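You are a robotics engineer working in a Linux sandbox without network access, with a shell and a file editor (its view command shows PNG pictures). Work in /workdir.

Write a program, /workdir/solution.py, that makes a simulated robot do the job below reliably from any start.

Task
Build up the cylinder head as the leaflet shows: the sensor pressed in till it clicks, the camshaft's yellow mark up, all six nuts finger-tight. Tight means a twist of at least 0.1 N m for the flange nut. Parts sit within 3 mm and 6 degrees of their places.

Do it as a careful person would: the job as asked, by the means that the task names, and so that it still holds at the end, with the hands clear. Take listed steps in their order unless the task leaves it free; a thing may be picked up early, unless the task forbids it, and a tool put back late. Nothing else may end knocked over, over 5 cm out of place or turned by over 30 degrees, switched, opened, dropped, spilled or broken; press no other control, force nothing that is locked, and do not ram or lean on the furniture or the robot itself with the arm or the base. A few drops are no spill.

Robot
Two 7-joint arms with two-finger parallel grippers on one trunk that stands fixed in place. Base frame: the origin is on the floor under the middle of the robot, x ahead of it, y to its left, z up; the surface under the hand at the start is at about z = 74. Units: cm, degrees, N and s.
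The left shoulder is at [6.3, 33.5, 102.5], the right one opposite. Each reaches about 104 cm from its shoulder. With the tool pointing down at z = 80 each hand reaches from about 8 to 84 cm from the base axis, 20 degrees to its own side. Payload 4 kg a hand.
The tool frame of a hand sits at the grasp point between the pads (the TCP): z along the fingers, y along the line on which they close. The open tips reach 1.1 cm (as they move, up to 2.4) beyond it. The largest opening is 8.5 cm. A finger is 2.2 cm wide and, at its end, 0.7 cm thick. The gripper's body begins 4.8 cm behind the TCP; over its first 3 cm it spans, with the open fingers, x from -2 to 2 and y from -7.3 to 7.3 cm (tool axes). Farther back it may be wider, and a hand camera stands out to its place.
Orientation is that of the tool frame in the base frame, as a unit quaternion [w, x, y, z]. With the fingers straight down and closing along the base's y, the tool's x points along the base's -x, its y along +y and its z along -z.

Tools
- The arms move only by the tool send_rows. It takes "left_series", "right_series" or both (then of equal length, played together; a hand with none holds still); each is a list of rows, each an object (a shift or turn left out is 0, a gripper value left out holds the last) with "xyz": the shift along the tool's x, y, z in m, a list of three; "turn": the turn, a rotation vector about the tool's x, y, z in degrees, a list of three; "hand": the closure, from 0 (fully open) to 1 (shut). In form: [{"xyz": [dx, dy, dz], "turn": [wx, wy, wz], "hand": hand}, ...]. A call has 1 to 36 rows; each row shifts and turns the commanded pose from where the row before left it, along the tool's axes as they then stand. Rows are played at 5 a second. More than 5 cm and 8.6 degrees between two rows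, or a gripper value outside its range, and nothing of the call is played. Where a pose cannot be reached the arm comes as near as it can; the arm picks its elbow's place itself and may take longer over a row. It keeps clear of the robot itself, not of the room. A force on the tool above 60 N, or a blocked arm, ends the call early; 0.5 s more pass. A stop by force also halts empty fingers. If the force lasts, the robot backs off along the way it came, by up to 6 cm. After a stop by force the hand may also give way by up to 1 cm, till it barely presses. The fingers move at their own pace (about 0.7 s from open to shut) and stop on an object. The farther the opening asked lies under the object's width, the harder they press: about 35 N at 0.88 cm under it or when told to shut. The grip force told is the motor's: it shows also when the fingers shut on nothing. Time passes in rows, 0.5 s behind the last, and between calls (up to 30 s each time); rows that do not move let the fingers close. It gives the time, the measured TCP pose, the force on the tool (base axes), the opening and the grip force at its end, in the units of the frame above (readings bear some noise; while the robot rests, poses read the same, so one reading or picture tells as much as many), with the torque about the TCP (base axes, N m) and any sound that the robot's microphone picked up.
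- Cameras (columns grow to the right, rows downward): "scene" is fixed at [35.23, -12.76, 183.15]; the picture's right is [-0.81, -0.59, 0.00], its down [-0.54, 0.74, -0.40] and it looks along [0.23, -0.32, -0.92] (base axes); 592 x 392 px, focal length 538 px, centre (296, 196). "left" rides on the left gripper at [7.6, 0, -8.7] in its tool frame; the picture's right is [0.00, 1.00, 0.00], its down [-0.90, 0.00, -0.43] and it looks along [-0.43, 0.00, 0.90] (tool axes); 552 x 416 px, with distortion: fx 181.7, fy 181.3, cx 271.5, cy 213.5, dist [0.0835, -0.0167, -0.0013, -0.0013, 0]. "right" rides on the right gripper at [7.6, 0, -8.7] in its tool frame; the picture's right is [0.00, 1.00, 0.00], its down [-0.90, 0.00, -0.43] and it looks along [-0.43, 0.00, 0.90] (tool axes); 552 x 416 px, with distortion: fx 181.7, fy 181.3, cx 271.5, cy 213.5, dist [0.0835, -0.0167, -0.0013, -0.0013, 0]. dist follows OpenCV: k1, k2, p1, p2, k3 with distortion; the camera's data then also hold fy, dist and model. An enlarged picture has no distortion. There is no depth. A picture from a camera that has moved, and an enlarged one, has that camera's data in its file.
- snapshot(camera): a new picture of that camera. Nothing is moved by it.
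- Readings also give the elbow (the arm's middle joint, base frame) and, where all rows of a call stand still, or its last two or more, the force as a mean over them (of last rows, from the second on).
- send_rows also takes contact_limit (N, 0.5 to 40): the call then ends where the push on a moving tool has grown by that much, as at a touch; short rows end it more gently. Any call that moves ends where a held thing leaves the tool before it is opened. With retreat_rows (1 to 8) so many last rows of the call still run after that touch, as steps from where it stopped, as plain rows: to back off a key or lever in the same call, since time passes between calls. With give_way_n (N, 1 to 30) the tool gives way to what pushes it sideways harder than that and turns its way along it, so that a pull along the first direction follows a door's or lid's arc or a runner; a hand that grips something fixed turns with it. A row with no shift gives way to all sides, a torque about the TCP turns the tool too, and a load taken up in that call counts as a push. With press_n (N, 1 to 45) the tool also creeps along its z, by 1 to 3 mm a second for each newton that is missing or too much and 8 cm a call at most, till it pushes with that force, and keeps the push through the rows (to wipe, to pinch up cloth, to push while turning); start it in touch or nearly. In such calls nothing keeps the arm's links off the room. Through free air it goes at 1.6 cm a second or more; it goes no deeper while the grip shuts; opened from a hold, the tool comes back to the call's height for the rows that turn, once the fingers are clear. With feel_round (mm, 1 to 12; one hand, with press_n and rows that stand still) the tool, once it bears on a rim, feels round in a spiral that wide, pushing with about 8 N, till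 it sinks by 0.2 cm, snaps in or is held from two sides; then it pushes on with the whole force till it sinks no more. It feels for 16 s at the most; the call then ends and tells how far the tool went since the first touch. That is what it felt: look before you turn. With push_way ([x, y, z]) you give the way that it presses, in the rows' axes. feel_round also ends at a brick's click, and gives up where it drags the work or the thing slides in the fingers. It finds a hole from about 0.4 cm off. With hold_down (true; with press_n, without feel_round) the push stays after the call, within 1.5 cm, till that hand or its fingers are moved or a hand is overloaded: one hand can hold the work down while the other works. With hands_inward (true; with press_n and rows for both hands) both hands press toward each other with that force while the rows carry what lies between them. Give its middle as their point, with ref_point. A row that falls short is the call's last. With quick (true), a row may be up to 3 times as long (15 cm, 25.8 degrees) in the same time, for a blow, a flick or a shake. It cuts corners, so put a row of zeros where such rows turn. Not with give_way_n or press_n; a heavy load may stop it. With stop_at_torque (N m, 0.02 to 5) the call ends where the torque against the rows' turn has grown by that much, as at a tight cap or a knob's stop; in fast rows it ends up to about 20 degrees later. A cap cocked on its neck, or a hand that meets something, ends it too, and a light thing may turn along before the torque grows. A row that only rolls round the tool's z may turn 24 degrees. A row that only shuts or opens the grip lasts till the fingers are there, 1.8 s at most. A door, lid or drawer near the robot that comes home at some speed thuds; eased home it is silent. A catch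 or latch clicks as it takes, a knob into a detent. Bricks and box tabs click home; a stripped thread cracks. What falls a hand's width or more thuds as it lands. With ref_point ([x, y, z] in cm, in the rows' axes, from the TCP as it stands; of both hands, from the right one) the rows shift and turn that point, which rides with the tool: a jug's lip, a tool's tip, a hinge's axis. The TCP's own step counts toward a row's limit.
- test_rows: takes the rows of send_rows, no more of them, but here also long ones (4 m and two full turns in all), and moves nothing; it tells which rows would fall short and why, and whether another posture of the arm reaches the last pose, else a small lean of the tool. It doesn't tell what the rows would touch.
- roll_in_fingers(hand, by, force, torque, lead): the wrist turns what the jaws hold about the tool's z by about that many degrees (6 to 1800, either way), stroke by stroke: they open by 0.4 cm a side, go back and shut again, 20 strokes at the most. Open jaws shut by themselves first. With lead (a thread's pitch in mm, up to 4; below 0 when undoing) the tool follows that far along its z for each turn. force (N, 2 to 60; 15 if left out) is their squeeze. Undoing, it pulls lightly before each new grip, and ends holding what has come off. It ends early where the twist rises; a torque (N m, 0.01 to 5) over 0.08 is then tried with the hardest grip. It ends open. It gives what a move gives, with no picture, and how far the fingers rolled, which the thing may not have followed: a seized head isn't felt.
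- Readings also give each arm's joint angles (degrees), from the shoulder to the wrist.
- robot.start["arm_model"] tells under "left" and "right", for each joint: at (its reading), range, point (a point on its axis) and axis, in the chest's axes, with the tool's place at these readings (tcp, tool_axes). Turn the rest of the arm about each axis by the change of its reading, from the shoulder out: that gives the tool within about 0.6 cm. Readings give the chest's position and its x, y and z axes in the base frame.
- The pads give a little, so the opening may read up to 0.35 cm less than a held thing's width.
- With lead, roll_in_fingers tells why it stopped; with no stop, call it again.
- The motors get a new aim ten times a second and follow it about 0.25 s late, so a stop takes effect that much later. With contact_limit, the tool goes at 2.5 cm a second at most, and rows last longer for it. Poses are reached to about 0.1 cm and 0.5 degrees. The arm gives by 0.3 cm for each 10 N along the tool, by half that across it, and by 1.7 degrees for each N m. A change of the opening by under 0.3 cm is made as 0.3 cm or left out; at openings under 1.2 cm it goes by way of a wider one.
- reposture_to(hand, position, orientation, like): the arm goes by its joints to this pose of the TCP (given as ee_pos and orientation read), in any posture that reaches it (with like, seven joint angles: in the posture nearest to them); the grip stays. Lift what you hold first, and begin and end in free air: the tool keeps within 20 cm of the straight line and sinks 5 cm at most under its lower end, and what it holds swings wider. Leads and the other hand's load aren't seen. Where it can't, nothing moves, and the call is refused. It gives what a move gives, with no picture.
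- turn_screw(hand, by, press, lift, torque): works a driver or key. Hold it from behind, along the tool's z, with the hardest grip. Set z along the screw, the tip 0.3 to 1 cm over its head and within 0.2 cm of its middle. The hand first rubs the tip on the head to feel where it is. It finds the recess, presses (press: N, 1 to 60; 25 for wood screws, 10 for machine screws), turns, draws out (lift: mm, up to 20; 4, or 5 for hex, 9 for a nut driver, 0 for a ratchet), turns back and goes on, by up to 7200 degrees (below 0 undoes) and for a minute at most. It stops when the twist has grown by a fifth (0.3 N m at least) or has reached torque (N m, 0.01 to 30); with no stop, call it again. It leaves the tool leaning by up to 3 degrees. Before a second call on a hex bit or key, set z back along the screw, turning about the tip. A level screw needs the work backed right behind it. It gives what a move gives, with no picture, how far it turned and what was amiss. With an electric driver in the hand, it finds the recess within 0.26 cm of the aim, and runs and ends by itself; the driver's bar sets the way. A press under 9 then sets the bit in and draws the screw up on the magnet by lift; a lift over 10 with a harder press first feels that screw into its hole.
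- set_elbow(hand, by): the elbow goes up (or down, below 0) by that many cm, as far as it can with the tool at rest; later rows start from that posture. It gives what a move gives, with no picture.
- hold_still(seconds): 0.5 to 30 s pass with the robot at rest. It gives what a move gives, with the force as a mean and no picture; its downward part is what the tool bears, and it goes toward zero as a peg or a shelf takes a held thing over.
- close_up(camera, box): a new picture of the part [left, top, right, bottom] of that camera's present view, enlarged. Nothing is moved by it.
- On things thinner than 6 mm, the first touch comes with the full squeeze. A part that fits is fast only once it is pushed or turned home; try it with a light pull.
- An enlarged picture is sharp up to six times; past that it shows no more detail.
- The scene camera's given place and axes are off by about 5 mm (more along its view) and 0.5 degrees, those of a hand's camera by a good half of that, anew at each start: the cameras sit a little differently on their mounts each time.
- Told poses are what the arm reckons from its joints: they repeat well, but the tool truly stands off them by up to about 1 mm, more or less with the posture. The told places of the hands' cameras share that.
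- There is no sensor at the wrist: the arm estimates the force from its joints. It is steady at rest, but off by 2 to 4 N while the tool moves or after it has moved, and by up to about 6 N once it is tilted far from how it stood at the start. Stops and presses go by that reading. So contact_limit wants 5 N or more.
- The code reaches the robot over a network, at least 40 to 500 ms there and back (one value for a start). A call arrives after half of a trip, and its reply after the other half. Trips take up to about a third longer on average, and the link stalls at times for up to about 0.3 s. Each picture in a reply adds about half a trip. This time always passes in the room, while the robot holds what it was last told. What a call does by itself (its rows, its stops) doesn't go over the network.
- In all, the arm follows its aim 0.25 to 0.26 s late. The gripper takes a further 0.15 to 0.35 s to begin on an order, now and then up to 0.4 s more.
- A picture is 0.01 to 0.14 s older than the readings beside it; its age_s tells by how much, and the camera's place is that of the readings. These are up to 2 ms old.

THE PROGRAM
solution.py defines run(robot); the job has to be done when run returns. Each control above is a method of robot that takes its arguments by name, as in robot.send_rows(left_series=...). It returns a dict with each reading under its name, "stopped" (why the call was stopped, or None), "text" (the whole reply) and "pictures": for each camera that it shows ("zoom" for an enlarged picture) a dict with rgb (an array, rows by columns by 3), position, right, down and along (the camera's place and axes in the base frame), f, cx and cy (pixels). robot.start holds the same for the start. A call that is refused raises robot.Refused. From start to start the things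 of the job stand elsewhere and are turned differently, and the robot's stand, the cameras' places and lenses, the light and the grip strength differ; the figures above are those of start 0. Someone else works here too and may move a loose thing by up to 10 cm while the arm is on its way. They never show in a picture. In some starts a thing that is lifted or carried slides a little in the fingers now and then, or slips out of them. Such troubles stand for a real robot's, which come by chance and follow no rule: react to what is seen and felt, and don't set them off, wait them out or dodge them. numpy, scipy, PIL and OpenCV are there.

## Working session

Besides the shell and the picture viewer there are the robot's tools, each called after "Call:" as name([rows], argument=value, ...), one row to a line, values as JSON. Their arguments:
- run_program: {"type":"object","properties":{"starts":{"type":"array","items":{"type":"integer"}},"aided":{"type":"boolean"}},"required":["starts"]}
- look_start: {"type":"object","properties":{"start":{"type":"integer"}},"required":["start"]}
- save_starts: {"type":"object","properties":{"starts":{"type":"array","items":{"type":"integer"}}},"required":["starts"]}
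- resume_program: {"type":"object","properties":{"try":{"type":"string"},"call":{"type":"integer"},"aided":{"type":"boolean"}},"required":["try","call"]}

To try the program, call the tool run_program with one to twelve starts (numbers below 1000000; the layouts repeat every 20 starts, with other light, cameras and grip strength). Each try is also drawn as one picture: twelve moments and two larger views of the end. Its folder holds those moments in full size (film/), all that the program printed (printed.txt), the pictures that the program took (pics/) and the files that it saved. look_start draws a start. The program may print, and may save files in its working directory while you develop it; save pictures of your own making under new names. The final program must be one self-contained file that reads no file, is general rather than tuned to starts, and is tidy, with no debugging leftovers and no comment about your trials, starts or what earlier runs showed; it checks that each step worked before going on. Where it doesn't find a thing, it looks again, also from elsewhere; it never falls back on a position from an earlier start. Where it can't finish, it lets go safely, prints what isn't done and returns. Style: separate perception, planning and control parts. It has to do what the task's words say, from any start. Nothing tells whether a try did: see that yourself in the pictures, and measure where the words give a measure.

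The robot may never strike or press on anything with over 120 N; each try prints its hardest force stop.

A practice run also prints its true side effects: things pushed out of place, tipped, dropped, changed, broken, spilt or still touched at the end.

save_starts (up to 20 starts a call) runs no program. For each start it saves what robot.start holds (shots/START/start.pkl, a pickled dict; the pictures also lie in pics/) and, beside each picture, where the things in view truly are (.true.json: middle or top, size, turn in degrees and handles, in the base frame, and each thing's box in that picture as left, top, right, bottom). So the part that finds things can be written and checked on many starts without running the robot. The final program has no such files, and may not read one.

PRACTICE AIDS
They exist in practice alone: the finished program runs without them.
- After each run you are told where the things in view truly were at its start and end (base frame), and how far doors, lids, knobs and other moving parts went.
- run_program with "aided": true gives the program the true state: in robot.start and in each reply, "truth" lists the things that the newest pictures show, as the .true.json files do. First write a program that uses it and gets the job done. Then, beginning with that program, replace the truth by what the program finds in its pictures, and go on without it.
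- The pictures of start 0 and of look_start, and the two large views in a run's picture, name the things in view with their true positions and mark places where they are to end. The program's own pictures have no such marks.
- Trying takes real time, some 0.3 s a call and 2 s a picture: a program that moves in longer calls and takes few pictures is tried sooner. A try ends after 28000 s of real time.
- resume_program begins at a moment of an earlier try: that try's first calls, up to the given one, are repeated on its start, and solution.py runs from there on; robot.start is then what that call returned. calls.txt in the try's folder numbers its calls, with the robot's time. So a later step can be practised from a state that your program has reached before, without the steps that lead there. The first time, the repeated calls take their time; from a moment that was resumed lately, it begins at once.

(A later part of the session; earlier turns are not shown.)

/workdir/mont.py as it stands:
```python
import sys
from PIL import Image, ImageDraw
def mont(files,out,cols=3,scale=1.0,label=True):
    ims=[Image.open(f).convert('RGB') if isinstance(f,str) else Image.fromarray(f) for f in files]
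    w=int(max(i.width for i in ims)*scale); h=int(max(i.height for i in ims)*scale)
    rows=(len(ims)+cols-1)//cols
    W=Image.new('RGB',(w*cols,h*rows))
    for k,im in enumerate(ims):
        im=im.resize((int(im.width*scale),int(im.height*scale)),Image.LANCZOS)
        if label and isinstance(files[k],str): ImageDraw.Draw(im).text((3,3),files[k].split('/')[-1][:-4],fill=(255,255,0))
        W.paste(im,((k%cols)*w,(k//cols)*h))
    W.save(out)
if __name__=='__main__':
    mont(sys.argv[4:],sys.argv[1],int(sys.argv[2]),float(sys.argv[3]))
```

Call:
run_program(starts=[141,142,143,149,153,154])

```text
start 141: the program ran to its end; ended at 2131 s after 518 calls; force stops 0; side effects: none; picture: runs/037_start141/film.png
truly, at the start (base frame, cm): lash adjuster middle [55.6, 2.0, 75.8], turned 35.0 degrees; roller follower middle [61.6, 39.7, 74.9], turned -119.0 degrees; lash adjuster middle [72.3, 34.9, 75.8], turned -56.0 degrees; roller follower middle [78.9, 26.6, 74.9], turned 131.0 degrees; lash adjuster middle [58.6, 31.6, 76.7], turned 37.0 degrees; roller follower middle [83.5, 9.3, 74.9], turned -72.0 degrees; lash adjuster middle [57.0, 12.8, 74.6], turned -97.0 degrees; roller follower middle [53.3, 13.2, 74.9], turned -138.0 degrees; camshaft middle [67.2, -26.3, 78.1], turned 180.0 degrees; bearing cap middle [83.2, -2.6, 74.9], turned -16.0 degrees; bearing cap middle [69.5, -42.1, 74.9], turned 45.0 degrees; bearing cap middle [60.0, -38.9, 74.9], turned -136.0 degrees; flange nut middle [53.5, -35.4, 74.6], turned -53.0 degrees; flange nut middle [71.6, -51.6, 74.6], turned -175.0 degrees; flange nut middle [57.5, -44.5, 74.6], turned -90.0 degrees; flange nut middle [73.7, -47.8, 74.6], turned -2.0 degrees
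truly, at the end (base frame, cm): lash adjuster middle [63.8, 0.0, 80.8], turned 124.0 degrees; roller follower middle [66.0, -0.1, 83.1], turned -90.0 degrees; lash adjuster middle [63.8, 3.5, 80.8], turned -143.0 degrees; roller follower middle [65.9, -10.5, 83.1], turned -91.0 degrees; lash adjuster middle [63.8, -10.5, 80.8], turned -45.0 degrees; roller follower middle [66.0, -7.1, 83.1], turned -90.0 degrees; lash adjuster middle [63.8, -7.0, 80.8], turned 102.0 degrees; roller follower middle [66.0, 3.4, 83.1], turned -90.0 degrees; camshaft middle [66.0, -2.3, 85.3], turned -90.0 degrees; bearing cap middle [66.0, 7.0, 86.2], turned 90.0 degrees; bearing cap middle [66.0, -14.0, 86.2], turned 90.0 degrees; bearing cap middle [66.0, -3.5, 86.2], turned -90.0 degrees; flange nut middle [63.6, -3.5, 87.6], turned -31.0 degrees; flange nut middle [68.4, 7.0, 87.6], turned -160.0 degrees; flange nut middle [63.6, 7.0, 87.6], turned -32.0 degrees; flange nut middle [63.6, -14.0, 87.6], turned 4.0 degrees
Done: all parts were seen in their places, the sensor is home and the nuts are tight.

start 142: the program ran to its end; ended at 2063 s after 508 calls; force stops 0; side effects: none; picture: runs/037_start142/film.png
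truly, at the start (base frame, cm): lash adjuster middle [65.5, 24.3, 74.6], turned -2.0 degrees; roller follower middle [53.6, 14.5, 74.9], turned -161.0 degrees; lash adjuster middle [62.8, 39.8, 76.7], turned 100.0 degrees; roller follower middle [51.2, 35.2, 74.9], turned 21.0 degrees; lash adjuster middle [54.3, 23.9, 75.8], turned 157.0 degrees; roller follower middle [57.8, 1.9, 74.9], turned -3.0 degrees; lash adjuster middle [61.4, 28.9, 76.7], turned 121.0 degrees; roller follower middle [77.7, 37.4, 74.9], turned 5.0 degrees; camshaft middle [73.7, -17.4, 78.1], turned -164.0 degrees; bearing cap middle [82.5, 11.1, 74.9], turned 175.0 degrees; bearing cap middle [63.0, -33.4, 74.9], turned -162.0 degrees; bearing cap middle [68.6, -33.1, 74.9], turned 19.0 degrees; flange nut middle [79.8, -27.7, 74.6], turned -121.0 degrees; flange nut middle [57.5, -23.9, 74.6], turned -113.0 degrees; flange nut middle [53.2, 0.6, 74.6], turned 163.0 degrees; flange nut middle [52.8, -7.6, 74.6], turned 96.0 degrees
truly, at the end (base frame, cm): lash adjuster middle [63.8, 10.0, 80.8], turned -32.0 degrees; roller follower middle [65.9, 13.5, 83.1], turned -90.0 degrees; lash adjuster middle [63.8, -0.6, 80.8], turned -6.0 degrees; roller follower middle [66.0, -0.5, 83.1], turned -90.0 degrees; lash adjuster middle [63.8, 3.0, 80.8], turned -169.0 degrees; roller follower middle [66.0, 9.9, 83.1], turned -90.0 degrees; lash adjuster middle [63.8, 13.5, 80.8], turned 34.0 degrees; roller follower middle [66.0, 3.0, 83.1], turned -90.0 degrees; camshaft middle [66.0, 7.8, 85.3], turned -90.0 degrees; bearing cap middle [66.0, 17.0, 86.2], turned 91.0 degrees; bearing cap middle [66.0, 6.5, 86.2], turned -90.0 degrees; bearing cap middle [66.0, -4.0, 86.2], turned 91.0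 degrees; flange nut middle [63.6, -4.0, 87.6], turned -100.0 degrees; flange nut middle [68.4, -4.0, 87.6], turned -90.0 degrees; flange nut middle [68.4, 6.5, 87.6], turned -161.0 degrees; flange nut middle [63.6, 17.0, 87.6], turned 104.0 degrees
Done: all parts were seen in their places, the sensor is home and the nuts are tight.

start 143: the program ran to its end; ended at 2077 s after 498 calls; force stops 0; side effects: none; picture: runs/037_start143/film.png
truly, at the start (base frame, cm): lash adjuster middle [74.5, 32.8, 75.8], turned 91.0 degrees; roller follower middle [81.9, 24.2, 74.9], turned -144.0 degrees; lash adjuster middle [75.2, 13.8, 74.6], turned 91.0 degrees; roller follower middle [58.1, 18.6, 74.9], turned 91.0 degrees; lash adjuster middle [66.9, 19.3, 74.6], turned 179.0 degrees; roller follower middle [52.2, 30.8, 74.9], turned -134.0 degrees; lash adjuster middle [83.2, 15.0, 75.8], turned 33.0 degrees; roller follower middle [80.0, 2.8, 74.9], turned -66.0 degrees; camshaft middle [71.2, -22.1, 78.1], turned -180.0 degrees; bearing cap middle [82.5, -4.5, 74.9], turned 150.0 degrees; bearing cap middle [69.2, -39.1, 74.9], turned -133.0 degrees; bearing cap middle [61.6, -33.5, 74.9], turned -141.0 degrees; flange nut middle [72.7, -33.0, 74.6], turned -131.0 degrees; flange nut middle [60.4, -50.9, 74.6], turned -72.0 degrees; flange nut middle [72.5, -28.4, 74.6], turned 113.0 degrees; flange nut middle [54.1, -31.7, 74.6], turned -160.0 degrees
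truly, at the end (base frame, cm): lash adjuster middle [63.8, -5.5, 80.8], turned -13.0 degrees; roller follower middle [66.0, 8.4, 83.1], turned -90.0 degrees; lash adjuster middle [63.8, -2.0, 80.8], turned 35.0 degrees; roller follower middle [66.0, -2.0, 83.1], turned -90.0 degrees; lash adjuster middle [63.8, 8.5, 80.8], turned 102.0 degrees; roller follower middle [66.0, 5.0, 83.1], turned -90.0 degrees; lash adjuster middle [63.8, 5.0, 80.8], turned -41.0 degrees; roller follower middle [65.9, -5.5, 83.1], turned -90.0 degrees; camshaft middle [66.0, 2.7, 85.3], turned -90.0 degrees; bearing cap middle [66.0, 12.0, 86.2], turned -90.0 degrees; bearing cap middle [66.0, -9.0, 86.2], turned -90.0 degrees; bearing cap middle [66.0, 1.5, 86.2], turned -90.0 degrees; flange nut middle [68.4, 12.0, 87.6], turned -101.0 degrees; flange nut middle [68.4, -9.0, 87.6], turned -47.0 degrees; flange nut middle [63.6, -9.0, 87.6], turned 138.0 degrees; flange nut middle [63.6, 12.0, 87.6], turned -136.0 degrees
Done: all parts were seen in their places, the sensor is home and the nuts are tight.

start 149: the program ran to its end; ended at 1770 s after 437 calls; force stops 0; side effects: none; picture: runs/037_start149/film.png
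truly, at the start (base frame, cm): lash adjuster middle [75.6, -26.6, 75.8], turned 173.0 degrees; roller follower middle [61.0, -23.3, 75.8], turned 109.0 degrees; lash adjuster middle [44.1, -30.6, 75.8], turned 0.0 degrees; roller follower middle [59.8, -35.7, 75.7], turned 122.0 degrees; lash adjuster middle [62.9, -46.8, 75.8], turned -106.0 degrees; roller follower middle [49.0, -28.0, 74.9], turned 170.0 degrees; lash adjuster middle [66.3, -36.9, 75.8], turned 91.0 degrees; roller follower middle [39.3, -38.5, 74.9], turned 160.0 degrees; camshaft middle [35.3, -68.9, 78.1], turned 124.0 degrees; bearing cap middle [26.1, -90.0, 74.9], turned 153.0 degrees; bearing cap middle [51.8, -59.9, 74.9], turned 88.0 degrees; bearing cap middle [10.5, -72.3, 74.9], turned -59.0 degrees; flange nut middle [34.1, -42.8, 74.6], turned 111.0 degrees; flange nut middle [48.6, -67.4, 74.6], turned 115.0 degrees; flange nut middle [17.9, -68.6, 74.6], turned -132.0 degrees; flange nut middle [20.4, -55.5, 74.6], turned 59.0 degrees
truly, at the end (base frame, cm): lash adjuster middle [51.1, -39.1, 80.8], turned -154.0 degrees; roller follower middle [50.2, -43.1, 83.1], turned -135.0 degrees; lash adjuster middle [48.7, -41.6, 80.8], turned 56.0 degrees; roller follower middle [42.8, -50.6, 83.1], turned -135.0 degrees; lash adjuster middle [41.2, -49.0, 80.8], turned -36.0 degrees; roller follower middle [52.6, -40.6, 83.1], turned -135.0 degrees; lash adjuster middle [43.7, -46.5, 80.8], turned 123.0 degrees; roller follower middle [45.2, -48.0, 83.1], turned -135.0 degrees; camshaft middle [48.6, -44.7, 85.3], turned -135.0 degrees; bearing cap middle [47.7, -45.6, 86.2], turned -135.0 degrees; bearing cap middle [40.3, -53.0, 86.2], turned 44.0 degrees; bearing cap middle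 [55.1, -38.1, 86.2], turned 44.0 degrees; flange nut middle [56.9, -39.9, 87.6], turned 20.0 degrees; flange nut middle [46.0, -43.9, 87.6], turned 164.0 degrees; flange nut middle [38.6, -51.3, 87.6], turned -91.0 degrees; flange nut middle [49.4, -47.3, 87.6], turned 96.0 degrees
Done: all parts were seen in their places, the sensor is home and the nuts are tight.

start 153: the program ran to its end; ended at 2048 s after 501 calls; force stops 0; side effects: none; picture: runs/037_start153/film.png
truly, at the start (base frame, cm): lash adjuster middle [86.1, 29.9, 75.8], turned -126.0 degrees; roller follower middle [65.6, 17.2, 75.7], turned -81.0 degrees; lash adjuster middle [77.0, 17.4, 75.8], turned 133.0 degrees; roller follower middle [54.0, 6.1, 74.9], turned -178.0 degrees; lash adjuster middle [59.1, 46.6, 75.8], turned -12.0 degrees; roller follower middle [56.9, 7.8, 74.7], turned -179.0 degrees; lash adjuster middle [57.8, 43.1, 75.8], turned -107.0 degrees; roller follower middle [79.0, 0.0, 74.9], turned 140.0 degrees; camshaft middle [71.0, -21.3, 78.1], turned 175.0 degrees; bearing cap middle [69.4, -38.3, 74.9], turned 20.0 degrees; bearing cap middle [84.2, -33.1, 74.9], turned -39.0 degrees; bearing cap middle [62.7, -44.1, 74.9], turned 126.0 degrees; flange nut middle [52.8, -2.9, 74.6], turned -159.0 degrees; flange nut middle [54.2, -20.5, 74.6], turned 36.0 degrees; flange nut middle [64.7, -32.5, 74.6], turned 164.0 degrees; flange nut middle [53.6, -40.0, 74.6], turned 16.0 degrees
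truly, at the end (base frame, cm): lash adjuster middle [63.8, -2.0, 80.8], turned -79.0 degrees; roller follower middle [66.0, -5.5, 83.1], turned -90.0 degrees; lash adjuster middle [63.8, 5.0, 80.8], turned 45.0 degrees; roller follower middle [66.0, 5.0, 83.1], turned -90.0 degrees; lash adjuster middle [63.8, 8.5, 80.8], turned -147.0 degrees; roller follower middle [65.9, -2.0, 83.1], turned -90.0 degrees; lash adjuster middle [63.8, -5.5, 80.8], turned 142.0 degrees; roller follower middle [65.9, 8.5, 83.1], turned -91.0 degrees; camshaft middle [66.0, 2.7, 85.3], turned -90.0 degrees; bearing cap middle [66.0, 1.4, 86.2], turned 90.0 degrees; bearing cap middle [66.0, 11.9, 86.2], turned 90.0 degrees; bearing cap middle [66.0, -9.1, 86.2], turned 90.0 degrees; flange nut middle [68.4, 1.5, 87.6], turned -161.0 degrees; flange nut middle [63.6, 12.0, 87.6], turned 44.0 degrees; flange nut middle [63.6, -9.0, 87.6], turned -161.0 degrees; flange nut middle [68.4, 12.0, 87.6], turned -40.0 degrees
Done: all parts were seen in their places, the sensor is home and the nuts are tight.

start 154: the program ran to its end; ended at 1832 s after 439 calls; force stops 0; side effects: none; picture: runs/037_start154/film.png
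truly, at the start (base frame, cm): lash adjuster middle [66.8, -47.9, 75.8], turned 142.0 degrees; roller follower middle [69.7, -53.4, 74.9], turned -20.0 degrees; lash adjuster middle [50.6, -61.8, 75.8], turned -156.0 degrees; roller follower middle [61.5, -21.0, 75.4], turned 6.0 degrees; lash adjuster middle [51.6, -29.6, 75.8], turned 147.0 degrees; roller follower middle [86.4, -39.9, 74.9], turned 15.0 degrees; lash adjuster middle [48.3, -34.0, 75.8], turned -39.0 degrees; roller follower middle [57.8, -63.2, 74.9], turned -63.0 degrees; camshaft middle [38.2, -66.3, 78.1], turned 135.0 degrees; bearing cap middle [17.9, -82.6, 74.9], turned -149.0 degrees; bearing cap middle [15.5, -65.4, 74.9], turned 118.0 degrees; bearing cap middle [7.8, -79.6, 74.9], turned -78.0 degrees; flange nut middle [32.9, -44.9, 74.6], turned 23.0 degrees; flange nut middle [44.2, -81.3, 74.6], turned 32.0 degrees; flange nut middle [23.0, -65.6, 74.6], turned -150.0 degrees; flange nut middle [22.6, -59.2, 74.6], turned 44.0 degrees
truly, at the end (base frame, cm): lash adjuster middle [54.7, -42.6, 80.8], turned -144.0 degrees; roller follower middle [53.8, -46.7, 83.1], turned -135.0 degrees; lash adjuster middle [47.2, -50.1, 80.8], turned 123.0 degrees; roller follower middle [56.1, -44.2, 83.1], turned -135.0 degrees; lash adjuster middle [44.7, -52.5, 80.8], turned -170.0 degrees; roller follower middle [46.3, -54.0, 83.1], turned -135.0 degrees; lash adjuster middle [52.2, -45.1, 80.8], turned 10.0 degrees; roller follower middle [48.7, -51.7, 83.1], turned -135.0 degrees; camshaft middle [52.2, -48.2, 85.3], turned -135.0 degrees; bearing cap middle [43.8, -56.6, 86.2], turned -135.0 degrees; bearing cap middle [51.3, -49.1, 86.2], turned -135.0 degrees; bearing cap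 middle [58.7, -41.7, 86.2], turned 45.0 degrees; flange nut middle [60.4, -43.4, 87.6], turned 44.0 degrees; flange nut middle [49.6, -47.4, 87.6], turned 103.0 degrees; flange nut middle [57.0, -40.0, 87.6], turned -71.0 degrees; flange nut middle [53.0, -50.8, 87.6], turned 95.0 degrees
Done: all parts were seen in their places, the sensor is home and the nuts are tight.
```

```bash
cd /workdir; for r in runs/037_*; do echo == $r; grep -E "TROUBLE|SLID|SEATS|SHOVE|HAUL|INHEAD|GAVEUP|END|lower False" $r/log.txt | cut -c1-190 | head -20; done; cat runs/037_start141/printed.txt; ls runs/037_start141
```

```text
== runs/037_start141
[ 518 2130.5] END real 1865 cpu 157
== runs/037_start142
[ 129  273.5] TROUBLE take the roller follower did not come up
[ 508 2063.1] END real 1799 cpu 144
== runs/037_start143
[ 498 2077.0] END real 1842 cpu 172
== runs/037_start149
[ 437 1770.3] END real 1591 cpu 107
== runs/037_start153
[ 260  550.9] TROUBLE inspect the camshaft does not sit in its place
[ 263  555.1]   SEATS [0.0, 0.0, 11.3] False
[ 501 2048.3] END real 1792 cpu 137
== runs/037_start154
[ 439 1832.3] END real 1651 cpu 118
Done: all parts were seen in their places, the sensor is home and the nuts are tight.
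calls.txt
film
film.png
joints.pkl
log.txt
pics
printed.txt
scene.pkl
solution.py
start.pkl
views
```

View /workdir/runs/037_start141/film.png

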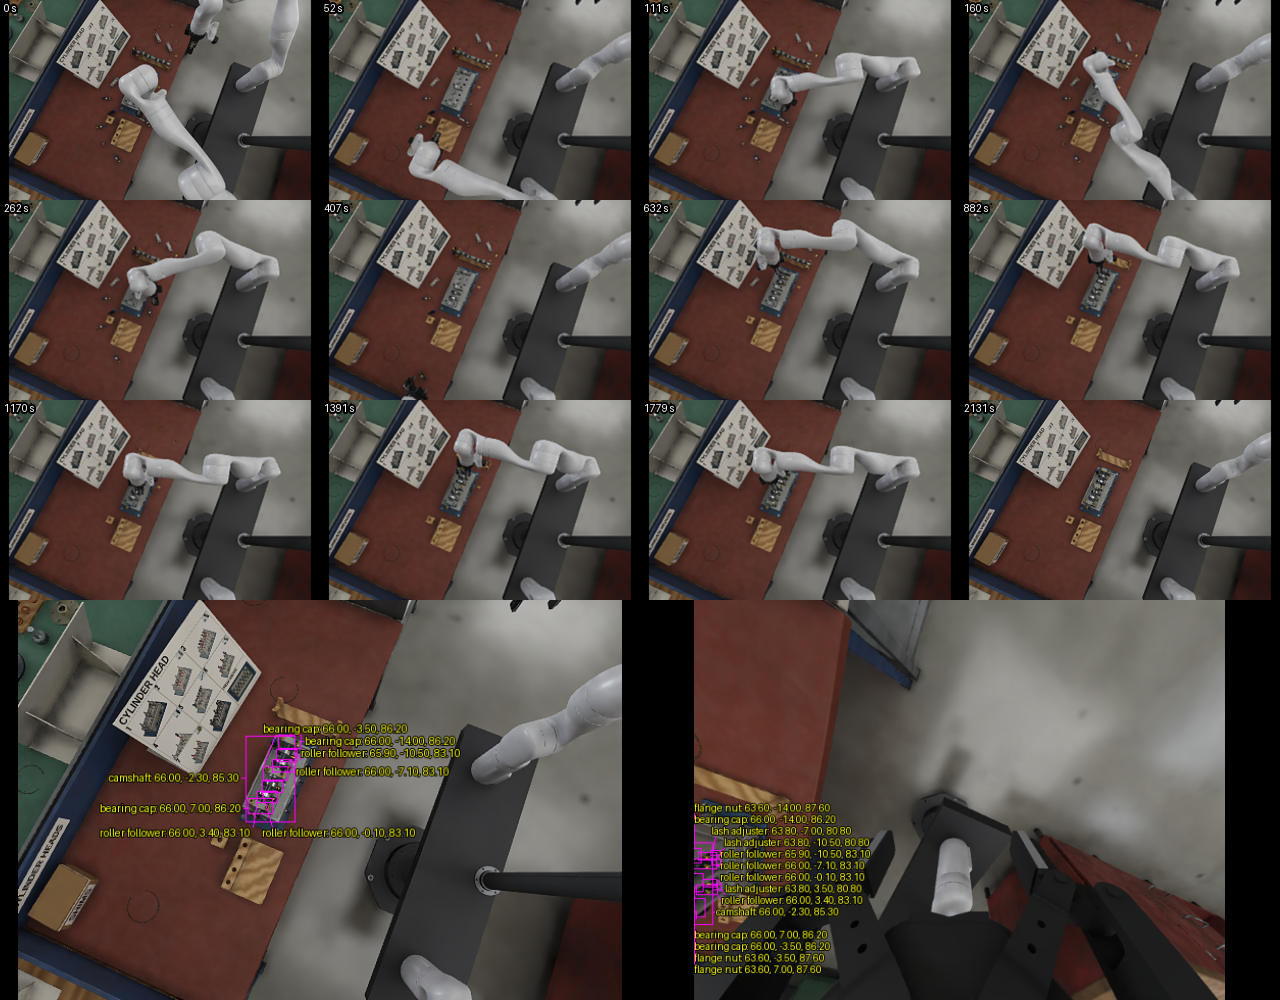

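```bash
cd /workdir && cat seg.sh; ./seg.sh 037_start153 238 295 170 70; echo; ./seg.sh 037_start142 120 145 170 25; for r in runs/037_*; do echo == $r; grep -A14 "TAKE . camshaft" $r/log.txt | grep -E "TAKE|inhand|seated|lying" | cut -c1-170; done
```

```text
#!/bin/bash
# seg.sh run from to [cols]
awk -v a=$2 -v b=$3 '{n=substr($0,2,4)+0; if(n>=a&&n<=b)print}' runs/$1/log.txt | cut -c1-${4:-200} | head -${5:-60}
[ 238  509.8]   head s 0.83 789 [-0.01, -0.0, -0.01, 0.0, -0.0, -0.01]
[ 238  509.8]   offset r [0.01, -0.03, -0.04]
[ 238  509.8]   seated s 0.71 [-0.02, 0.04, -0.04, -0.11, 0.16, 0.34]
[ 240  512.3]   head s 0.84 862 [-0.0, -0.02, -0.01, 0.0, -0.0, 0.01]
[ 240  512.3]   offset r [0.01, -0.02, -0.04]
[ 240  512.3]   seated s 0.75 [0.01, -0.01, 0.01, -0.24, -0.03, 0.25]
[ 242  515.1]   head s 0.83 702 [-0.03, -0.0, -0.0, -0.0, 0.0, -0.02]
[ 242  515.1]   offset r [0.04, -0.02, -0.04]
[ 242  515.1]   seated s 0.78 [-0.01, 0.02, -0.09, 0.04, 0.03, -0.1]
[ 244  518.2]   looked camshaft[22.94, 6.2, 4.05] up[0.0, 0.0, 1.0] s0.74 => ['camshaft[22.94, 6.2, 4.05] up[0.0, 0.0, 1.0] s0.74']
[ 244  518.2] TAKE r camshaft[22.94, 6.2, 4.05] up[0.0, 0.0, 1.0] s0.74 cost 1.92 w 1.9 lean 4 4 hold [-5.25, -0.0, 1.24] -> [0.0, 0.0, 11.3]
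[ 246  522.6]   lying [-0.1, 0.01, 0.0, 0.0, 0.01, 0.08] s 0.92 389
[ 250  528.9]   held w 1.89 F [3.3, 0.4, -3.4] M [-0.1, 0.17, 0.04]
[ 252  534.3]   inhand  s 0.76 [0.04, 0.01, 0.15, -0.29, 2.92, -0.05] 
[ 252  534.3]   head s 0.87 407 [0.05, 0.03, 0.01, 0.0, 0.0, 0.03]
[ 252  534.3]   offset r [-0.01, -0.04, -0.05]
[ 254  541.5]   lower True [-0.03, 0.0, -0.09]
[ 256  544.9]   PUT camshaft seat [0.0, 0.0, 11.3]
[ 258  547.6]   head s 0.85 1430 [0.02, 0.01, 0.01, 0.0, 0.0, 0.02]
[ 258  547.6]   offset r [-0.03, -0.05, -0.05]
[ 258  547.6]   seated s 0.72 [0.01, 0.04, -0.05, -4.54, -0.11, 0.01]
[ 260  550.9]   head s 0.86 1384 [-0.01, -0.01, -0.01, 0.0, -0.01, 0.03]
[ 260  550.9]   offset r [-0.02, -0.04, -0.04]
[ 260  550.9]   seated s 0.76 [0.01, 0.05, -0.08, -4.39, -0.09, -0.05]
[ 260  550.9] TROUBLE inspect the camshaft does not sit in its place
[ 263  555.1]   backed off [1.68, -9.93, 35.92] load False
[ 263  555.1]   SEATS [0.0, 0.0, 11.3] False
[ 265  557.5]   swept [2.01, -9.45] 0
[ 265  557.5]   searched 1 lacks [] ['nut[4.39, -13.24, 0.5] up[-0.0, -0.0, 1.0] s0.91']
[ 267  561.5]   head s 0.74 600 [-0.06, -0.03, -0.0, -0.0, 0.0, -0.16]
[ 267  561.5]   offset r [0.04, -0.01, -0.04]
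[ 267  561.5]   seated s 0.83 [0.02, -0.05, 0.06, -0.38, 0.08, -0.19]
[ 269  563.6]   head s 0.8 688 [-0.03, -0.01, 0.01, -0.0, -0.01, -0.02]
[ 269  563.6]   offset r [0.07, -0.0, -0.05]
[ 269  563.6]   seated s 0.76 [0.01, -0.01, 0.03, -0.05, -0.18, 0.47]
[ 271  566.0]   head s 0.82 752 [-0.01, -0.02, 0.0, -0.0, -0.02, 0.0]
[ 271  566.0]   offset r [0.08, 0.01, -0.05]
[ 271  566.0]   seated s 0.78 [0.03, -0.04, -0.03, -0.19, 0.02, 0.54]
[ 273  568.3]   head s 0.77 805 [0.0, 0.02, 0.0, -0.0, -0.0, 0.01]
[ 273  568.3]   offset r [0.08, -0.01, -0.06]
[ 273  568.3]   seated s 0.74 [-0.0, 0.0, 0.06, -0.22, -0.08, -0.09]
[ 275  573.2]   looked camshaft[-2.33, 0.07, 11.16] up[0.0, -0.09, 1.0] s0.72 => ['camshaft[-2.33, 0.07, 11.16] up[0.0, -0.09, 1.0] s0.72']
[ 275  573.2] TAKE l camshaft[-2.33, 0.07, 11.16] up[0.0, -0.09, 1.0] s0.72 cost 1.96 w 1.9 lean 1 4 hold [5.25, 0.0, 1.24] -> [-0.0, -0.0, 11.3]
[ 277  583.3]    . reposture r 0 {'hand': 'right', 'position': [20.09, -60.91, 111.64], 'orientation': [0.0, 0.853, -0.522, 0.002], 'like': [np.float64(-63.39828871293978
[ 279  589.4]   lying [-0.25, -0.04, 0.0, 0.0, 0.02, 0.05] s 0.82 395
[ 283  596.4]   held w 1.89 F [-1.9, -3.3, -4.9] M [0.77, -0.16, -0.14]
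[ 285  598.2]   inhand  s 0.79 [-0.02, 0.0, 0.01, 0.11, -1.29, 0.08] 
[ 285  598.2]   head s 0.84 462 [-0.05, -0.03, 0.0, -0.0, -0.0, -0.03]
[ 285  598.2]   offset l [0.06, -0.0, 0.03]
[ 287  604.8]   lower True [-0.05, 0.04, -0.02]
[ 289  607.2]   PUT camshaft seat [0.0, 0.0, 11.3]
[ 291  609.7]   head s 0.84 1325 [0.02, -0.03, -0.02, -0.0, -0.01, 0.05]
[ 291  609.7]   offset l [0.04, 0.03, 0.06]
[ 291  609.7]   seated s 0.75 [0.03, 0.05, -0.08, 0.83, -0.13, 0.05]
[ 294  621.2]   looked cap[45.6, -3.31, 1.0] up[-0.0, 0.0, 1.0] s0.93 => ['cap[45.6, -3.31, 1.0] up[-0.0, -0.0, 1.0] s0.93']
[ 294  621.2] TAKE r cap[45.6, -3.31, 1.0] up[-0.0, -0.0, 1.0] s0.93 cost 1.19 w 1.8 lean 0 0 hold [0.0, 0.0, 3.59] -> [10.5, 0.0, 11.55]

[ 121  254.6]   head s 0.74 849 [0.01, 0.02, -0.01, 0.0, -0.01, -0.11]
[ 121  254.6]   offset l [-0.12, 0.03, 0.05]
[ 121  254.6]   seated s 0.64 [0.02, -0.0, 0.01, 0.33, 0.16, -0.02]
[ 123  263.2]   looked follower[-28.71, -14.71, 0.65] up[-0.0, -0.0, 1.0] s0.75 => ['follower[-28.71, -14.71, 0.65] up[0.0, -0.0, 1.0] s0.76']
[ 123  263.2] TAKE l follower[-28.71, -14.71, 0.65] up[0.0, -0.0, 1.0] s0.76 cost 1.6 w 5.9 lean 7 8 hold [0.05, 0.0, 2.34] -> [3.5, 0.0, 8.2]
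[ 125  266.5]   lying [-0.03, -0.01, 0.0, 0.0, 0.0, -0.03] s 0.76 236
[ 129  273.5]    . send_rows l 3  [-28.85, -14.5, 6.32] F [1.0, -1.1, 0.7] w 4.84 stopped in row 3 (left hand): the held thing left the tool;  
[ 129  273.5] TROUBLE take the roller follower did not come up
[ 132  277.3]   backed off [-28.96, -14.53, 10.33] load False
[ 135  280.6]   swept [-28.97, -14.47] 1
[ 135  280.6]   searched 1 lacks [] ['follower[-28.57, -16.42, 0.7] up[1.0, 0.0, 0.0] s0.90']
[ 137  284.6]   head s 0.77 627 [-0.02, -0.04, -0.02, -0.01, -0.0, -0.06]
[ 137  284.6]   offset l [-0.1, 0.07, 0.07]
[ 137  284.6]   seated s 0.7 [0.01, -0.02, 0.02, -0.19, -0.29, -0.03]
[ 139  286.8]   head s 0.8 726 [-0.01, 0.04, -0.0, -0.01, 0.0, -0.13]
[ 139  286.8]   offset l [-0.09, 0.03, 0.07]
[ 139  286.8]   seated s 0.72 [-0.0, 0.02, 0.01, -0.42, -0.1, 0.0]
[ 141  289.2]   head s 0.81 702 [0.01, -0.06, -0.0, -0.01, 0.01, -0.08]
[ 141  289.2]   offset l [-0.1, 0.08, 0.07]
[ 141  289.2]   seated s 0.77 [0.0, 0.02, -0.0, -0.34, 0.36, 0.03]
[ 143  291.3]   head s 0.8 638 [-0.01, 0.0, 0.0, -0.0, -0.0, -0.01]
[ 143  291.3]   offset l [-0.09, 0.08, 0.07]
[ 143  291.3]   seated s 0.72 [0.01, 0.0, 0.06, 0.06, -0.14, 0.02]
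[ 145  295.6]   looked follower[-30.87, 11.73, 0.65] up[-0.0, 0.0, 1.0] s0.62 => ['follower[-30.97, 11.77, 0.65] up[-0.0, -0.0, 1.0] s0.80']
[ 145  295.6] TAKE l follower[-30.97, 11.77, 0.65] up[-0.0, -0.0, 1.0] s0.80 cost 2.19 w 5.9 lean 7 8 hold [-1.05, -0.0, 2.18] -> [3.5, 0.0, 8.2]
== runs/037_start141
[ 295  657.5] TAKE r camshaft[22.72, 2.5, 3.99] up[-0.0, 0.0, 1.0] s0.80 cost 1.55 w 1.9 lean 0 0 hold [-5.25, -0.0, 1.24] -> [-0.0, 0.0, 11.3]
[ 297  661.6]   lying [0.06, -0.06, 0.0, 0.0, 0.01, -0.04] s 0.93 388
[ 303  674.8]   inhand  s 0.81 [0.01, -0.0, -0.02, 0.31, 0.1, 0.11] 
[ 309  688.5]   seated s 0.75 [0.03, 0.02, -0.08, 0.7, -0.08, -0.04]
[ 311  694.4] TAKE r cap[35.31, -5.94, 1.0] up[-0.0, -0.0, 1.0] s0.92 cost 1.17 w 6.6 lean 0 0 hold [0.0, 0.0, 1.95] -> [-0.0, 0.0, 11.3]
[ 313  697.6]   lying [-0.01, 0.0, -0.0, -0.0, 0.01, 0.03] s 0.9 163
== runs/037_start142
[ 283  603.2] TAKE r camshaft[23.53, 8.92, 4.14] up[-0.0, -0.0, 1.0] s0.81 cost 3.02 w 1.9 lean 0 0 hold [5.25, 0.0, 1.24] -> [0.0, 0.0, 11.3]
[ 285  607.5]   lying [0.01, -0.01, 0.0, -0.0, -0.0, 0.03] s 0.89 399
[ 291  619.0]   inhand  s 0.82 [-0.06, 0.03, 0.79, -0.72, -5.73, 0.15] 
[ 297  631.3]   seated s 0.75 [-0.06, 0.02, -0.05, -3.53, 0.06, 0.09]
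[ 300  640.3] TAKE r cap[39.5, 2.66, 1.0] up[-0.0, -0.0, 1.0] s0.88 cost 1.22 w 1.8 lean 0 0 hold [0.0, -0.0, 3.59] -> [10.5, 0.0, 11.55]
== runs/037_start143
[ 273  596.5] TAKE r camshaft[23.57, 6.49, 4.08] up[-0.0, -0.0, 1.0] s0.74 cost 1.96 w 1.9 lean 7 8 hold [-5.25, -0.0, 1.24] -> [-0.0, 0.0, 11.3]
[ 275  600.6]   lying [-0.03, 0.02, 0.0, 0.0, 0.01, -0.08] s 0.93 388
[ 281  612.8]   inhand  s 0.77 [0.08, 0.0, 0.27, 2.28, 4.69, -0.07] 
[ 287  625.0]   seated s 0.73 [0.08, 0.02, -0.07, 1.44, 0.01, 0.02]
[ 289  631.5] TAKE r cap[40.52, 3.3, 1.0] up[-0.0, -0.0, 1.0] s0.90 cost 1.19 w 1.8 lean 0 0 hold [0.0, 0.0, 3.59] -> [10.5, 0.0, 11.55]
[ 291  636.3]   lying [0.01, -0.01, -0.0, -0.01, 0.0, 0.1] s 0.87 138
== runs/037_start149
[ 218  382.1] TAKE r camshaft[25.48, 8.85, 4.03] up[-0.01, -0.0, 1.0] s0.74 cost 1.5 w 1.9 lean 0 0 hold [-5.25, -0.0, 1.24] -> [0.0, -0.0, 11.3]
[ 220  385.9]   lying [0.0, -0.04, 0.0, 0.0, -0.03, -0.06] s 0.89 383
[ 226  398.1]   inhand  s 0.79 [-0.0, 0.0, -0.0, -0.12, 0.07, 0.01] 
[ 232  409.8]   seated s 0.66 [0.05, -0.0, -0.09, 1.5, 0.15, 0.01]
[ 234  416.1] TAKE r cap[45.28, -7.51, 1.0] up[0.0, -0.0, 1.0] s0.94 cost 1.16 w 6.6 lean 0 0 hold [0.0, 0.0, 1.95] -> [-10.5, 0.0, 11.3]
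[ 236  419.3]   lying [0.01, -0.02, -0.0, -0.0, 0.0, 0.03] s 0.93 163
== runs/037_start153
[ 244  518.2] TAKE r camshaft[22.94, 6.2, 4.05] up[0.0, 0.0, 1.0] s0.74 cost 1.92 w 1.9 lean 4 4 hold [-5.25, -0.0, 1.24] -> [0.0, 0.0, 11.3]
[ 246  522.6]   lying [-0.1, 0.01, 0.0, 0.0, 0.01, 0.08] s 0.92 389
[ 252  534.3]   inhand  s 0.76 [0.04, 0.01, 0.15, -0.29, 2.92, -0.05] 
[ 258  547.6]   seated s 0.72 [0.01, 0.04, -0.05, -4.54, -0.11, 0.01]
[ 260  550.9]   seated s 0.76 [0.01, 0.05, -0.08, -4.39, -0.09, -0.05]
[ 275  573.2] TAKE l camshaft[-2.33, 0.07, 11.16] up[0.0, -0.09, 1.0] s0.72 cost 1.96 w 1.9 lean 1 4 hold [5.25, 0.0, 1.24] -> [-0.0, -0.0, 11.3]
[ 279  589.4]   lying [-0.25, -0.04, 0.0, 0.0, 0.02, 0.05] s 0.82 395
[ 285  598.2]   inhand  s 0.79 [-0.02, 0.0, 0.01, 0.11, -1.29, 0.08] 
[ 291  609.7]   seated s 0.75 [0.03, 0.05, -0.08, 0.83, -0.13, 0.05]
[ 294  621.2] TAKE r cap[45.6, -3.31, 1.0] up[-0.0, -0.0, 1.0] s0.93 cost 1.19 w 1.8 lean 0 0 hold [0.0, 0.0, 3.59] -> [10.5, 0.0, 11.55]
[ 296  625.1]   lying [0.0, 0.01, -0.0, -0.0, 0.0, 0.07] s 0.86 138
== runs/037_start154
[ 220  436.4] TAKE r camshaft[21.34, 4.22, 4.03] up[-0.0, -0.0, 1.0] s0.80 cost 1.51 w 1.9 lean 0 0 hold [-5.25, -0.0, 1.24] -> [-0.0, -0.0, 11.3]
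[ 222  440.4]   lying [0.07, -0.06, 0.0, 0.0, -0.01, -0.1] s 0.92 395
[ 228  452.5]   inhand  s 0.8 [0.06, 0.01, 0.26, 1.15, 4.76, 0.02] 
[ 235  466.7]   seated s 0.72 [-0.04, 0.03, -0.11, -0.4, 0.22, 0.02]
[ 237  473.8] TAKE r cap[52.44, -8.82, 1.0] up[0.0, 0.0, 1.0] s0.95 cost 1.16 w 6.6 lean 0 0 hold [0.0, -0.0, 1.95] -> [-10.5, -0.0, 11.3]
[ 239  477.3]   lying [0.01, -0.02, -0.0, -0.0, -0.0, 0.01] s 0.88 163
```

```bash
cd /workdir && cat dv.py | head -50
```

```text
"""dev helpers on top of lib"""
import json,glob,pickle,time,sys
from lib import *
from PIL import Image
from mont import mont
def pic(f):
    c=json.load(open(f[:-4]+'.json')); c['rgb']=np.array(Image.open(f).convert('RGB')); return c
def told(c):
    U,_,V=np.linalg.svd(np.array([c['right'],c['down'],c['along']]).T); return pose_of(U@V,c['position'])
def vw(run,n,e=np.zeros(6),screen=None):
    c=pic(glob.glob(f'/workdir/runs/{run}*/pics/{n:03d}_*.png')[0]); return View(c,told(c)@nudge(e),screen)
eR=np.array([-0.015,-0.072,-0.407,-0.026,0.172,0.167])
H3=moved(turn(Z,-89.95),[65.99,1.565,74.0])
def over(v,bodies,s=1,screens=(),gamma=.7,r=.7):
    im=cv2.resize((255*(v.rgb/255.)**gamma).astype(np.uint8),None,fx=s,fy=s,interpolation=cv2.INTER_CUBIC)
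    for b in bodies:
        sh=visible_outline(v,b,(v.screen,*screens))
        if not sh.any(): continue
        _,px,n=outline_in(v,b.outline[sh]); d=v.edge_distance(*px.T,n)
        for u,k in zip(px,d): cv2.circle(im,tuple((((u+.5)*s-.5)*16).astype(int)),int(16*r),(0,255,0) if k<=1.5 else (255,0,255),-1,cv2.LINE_AA,4)
    return im
def crop(im,c,r): 
    c=np.int32(c); return np.pad(im,((r,r),(r,r),(0,0)))[c[1]:c[1]+2*r,c[0]:c[0]+2*r]
LOGS={3:'014_start3',**{s:f'015_start{s}' for s in (20,36,26,32,37,38,27)}}
def logof(s): return pickle.load(open(f'/workdir/runs/{LOGS[s]}/log.pkl','rb'))
def lv(e,mount=None,screen=True):
    m=e['mount'] if mount is None else mount
    return View(dict(rgb=e['rgb'],f=e['f'],cx=e['c'][0],cy=e['c'][1]),e['pose']@m,join(fingers(e['w']),PALM).at(e['pose']) if screen else None)

def pe(e): return dict(rgb=e['rgb'],f=e['f'],cx=e['c'][0],cy=e['c'][1])
KINDS={k.name:k for k in (*SMALL_KINDS,CAMSHAFT,HEAD,LEAFLET,*WOODEN_KINDS)}
def rundir(r): return sorted(glob.glob(f'/workdir/runs/{r}'))[0]
def views(r,lo=0,hi=9999):
    import os
    if os.path.isdir(rundir(r)+'/views'): return [dict(pickle.load(open(f,'rb')),dir=rundir(r)) for f in sorted(glob.glob(rundir(r)+'/views/*.pkl')) if lo<=int(f[-8:-4])<=hi]
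    f=open(rundir(r)+'/views.pkl','rb'); out=[]
    try:
        while 1: e=pickle.load(f); e['dir']=rundir(r); out.append(e)
    except EOFError: return out
from functools import lru_cache
@lru_cache
def picmap(d):
    ns=[int(l.split()[0]) for l in open(d+'/calls.txt') if 'close_up' in l or 'snapshot' in l]
    fs=sorted([f for f in glob.glob(d+'/pics/*.png') if '/000_' not in f],key=lambda f:int(f.split('/')[-1].split('_')[0]))
    return dict(zip(ns,fs))
def V(e):
    e=dict(e)
    e['rgb']=cv2.imdecode(e['png'],1) if 'png' in e else np.array(Image.open(picmap(e['dir'])[e['n']]).convert('RGB'))
    return lv(e)
def thing(t): return Thing(KINDS[t[0]],t[1],t[2])
```

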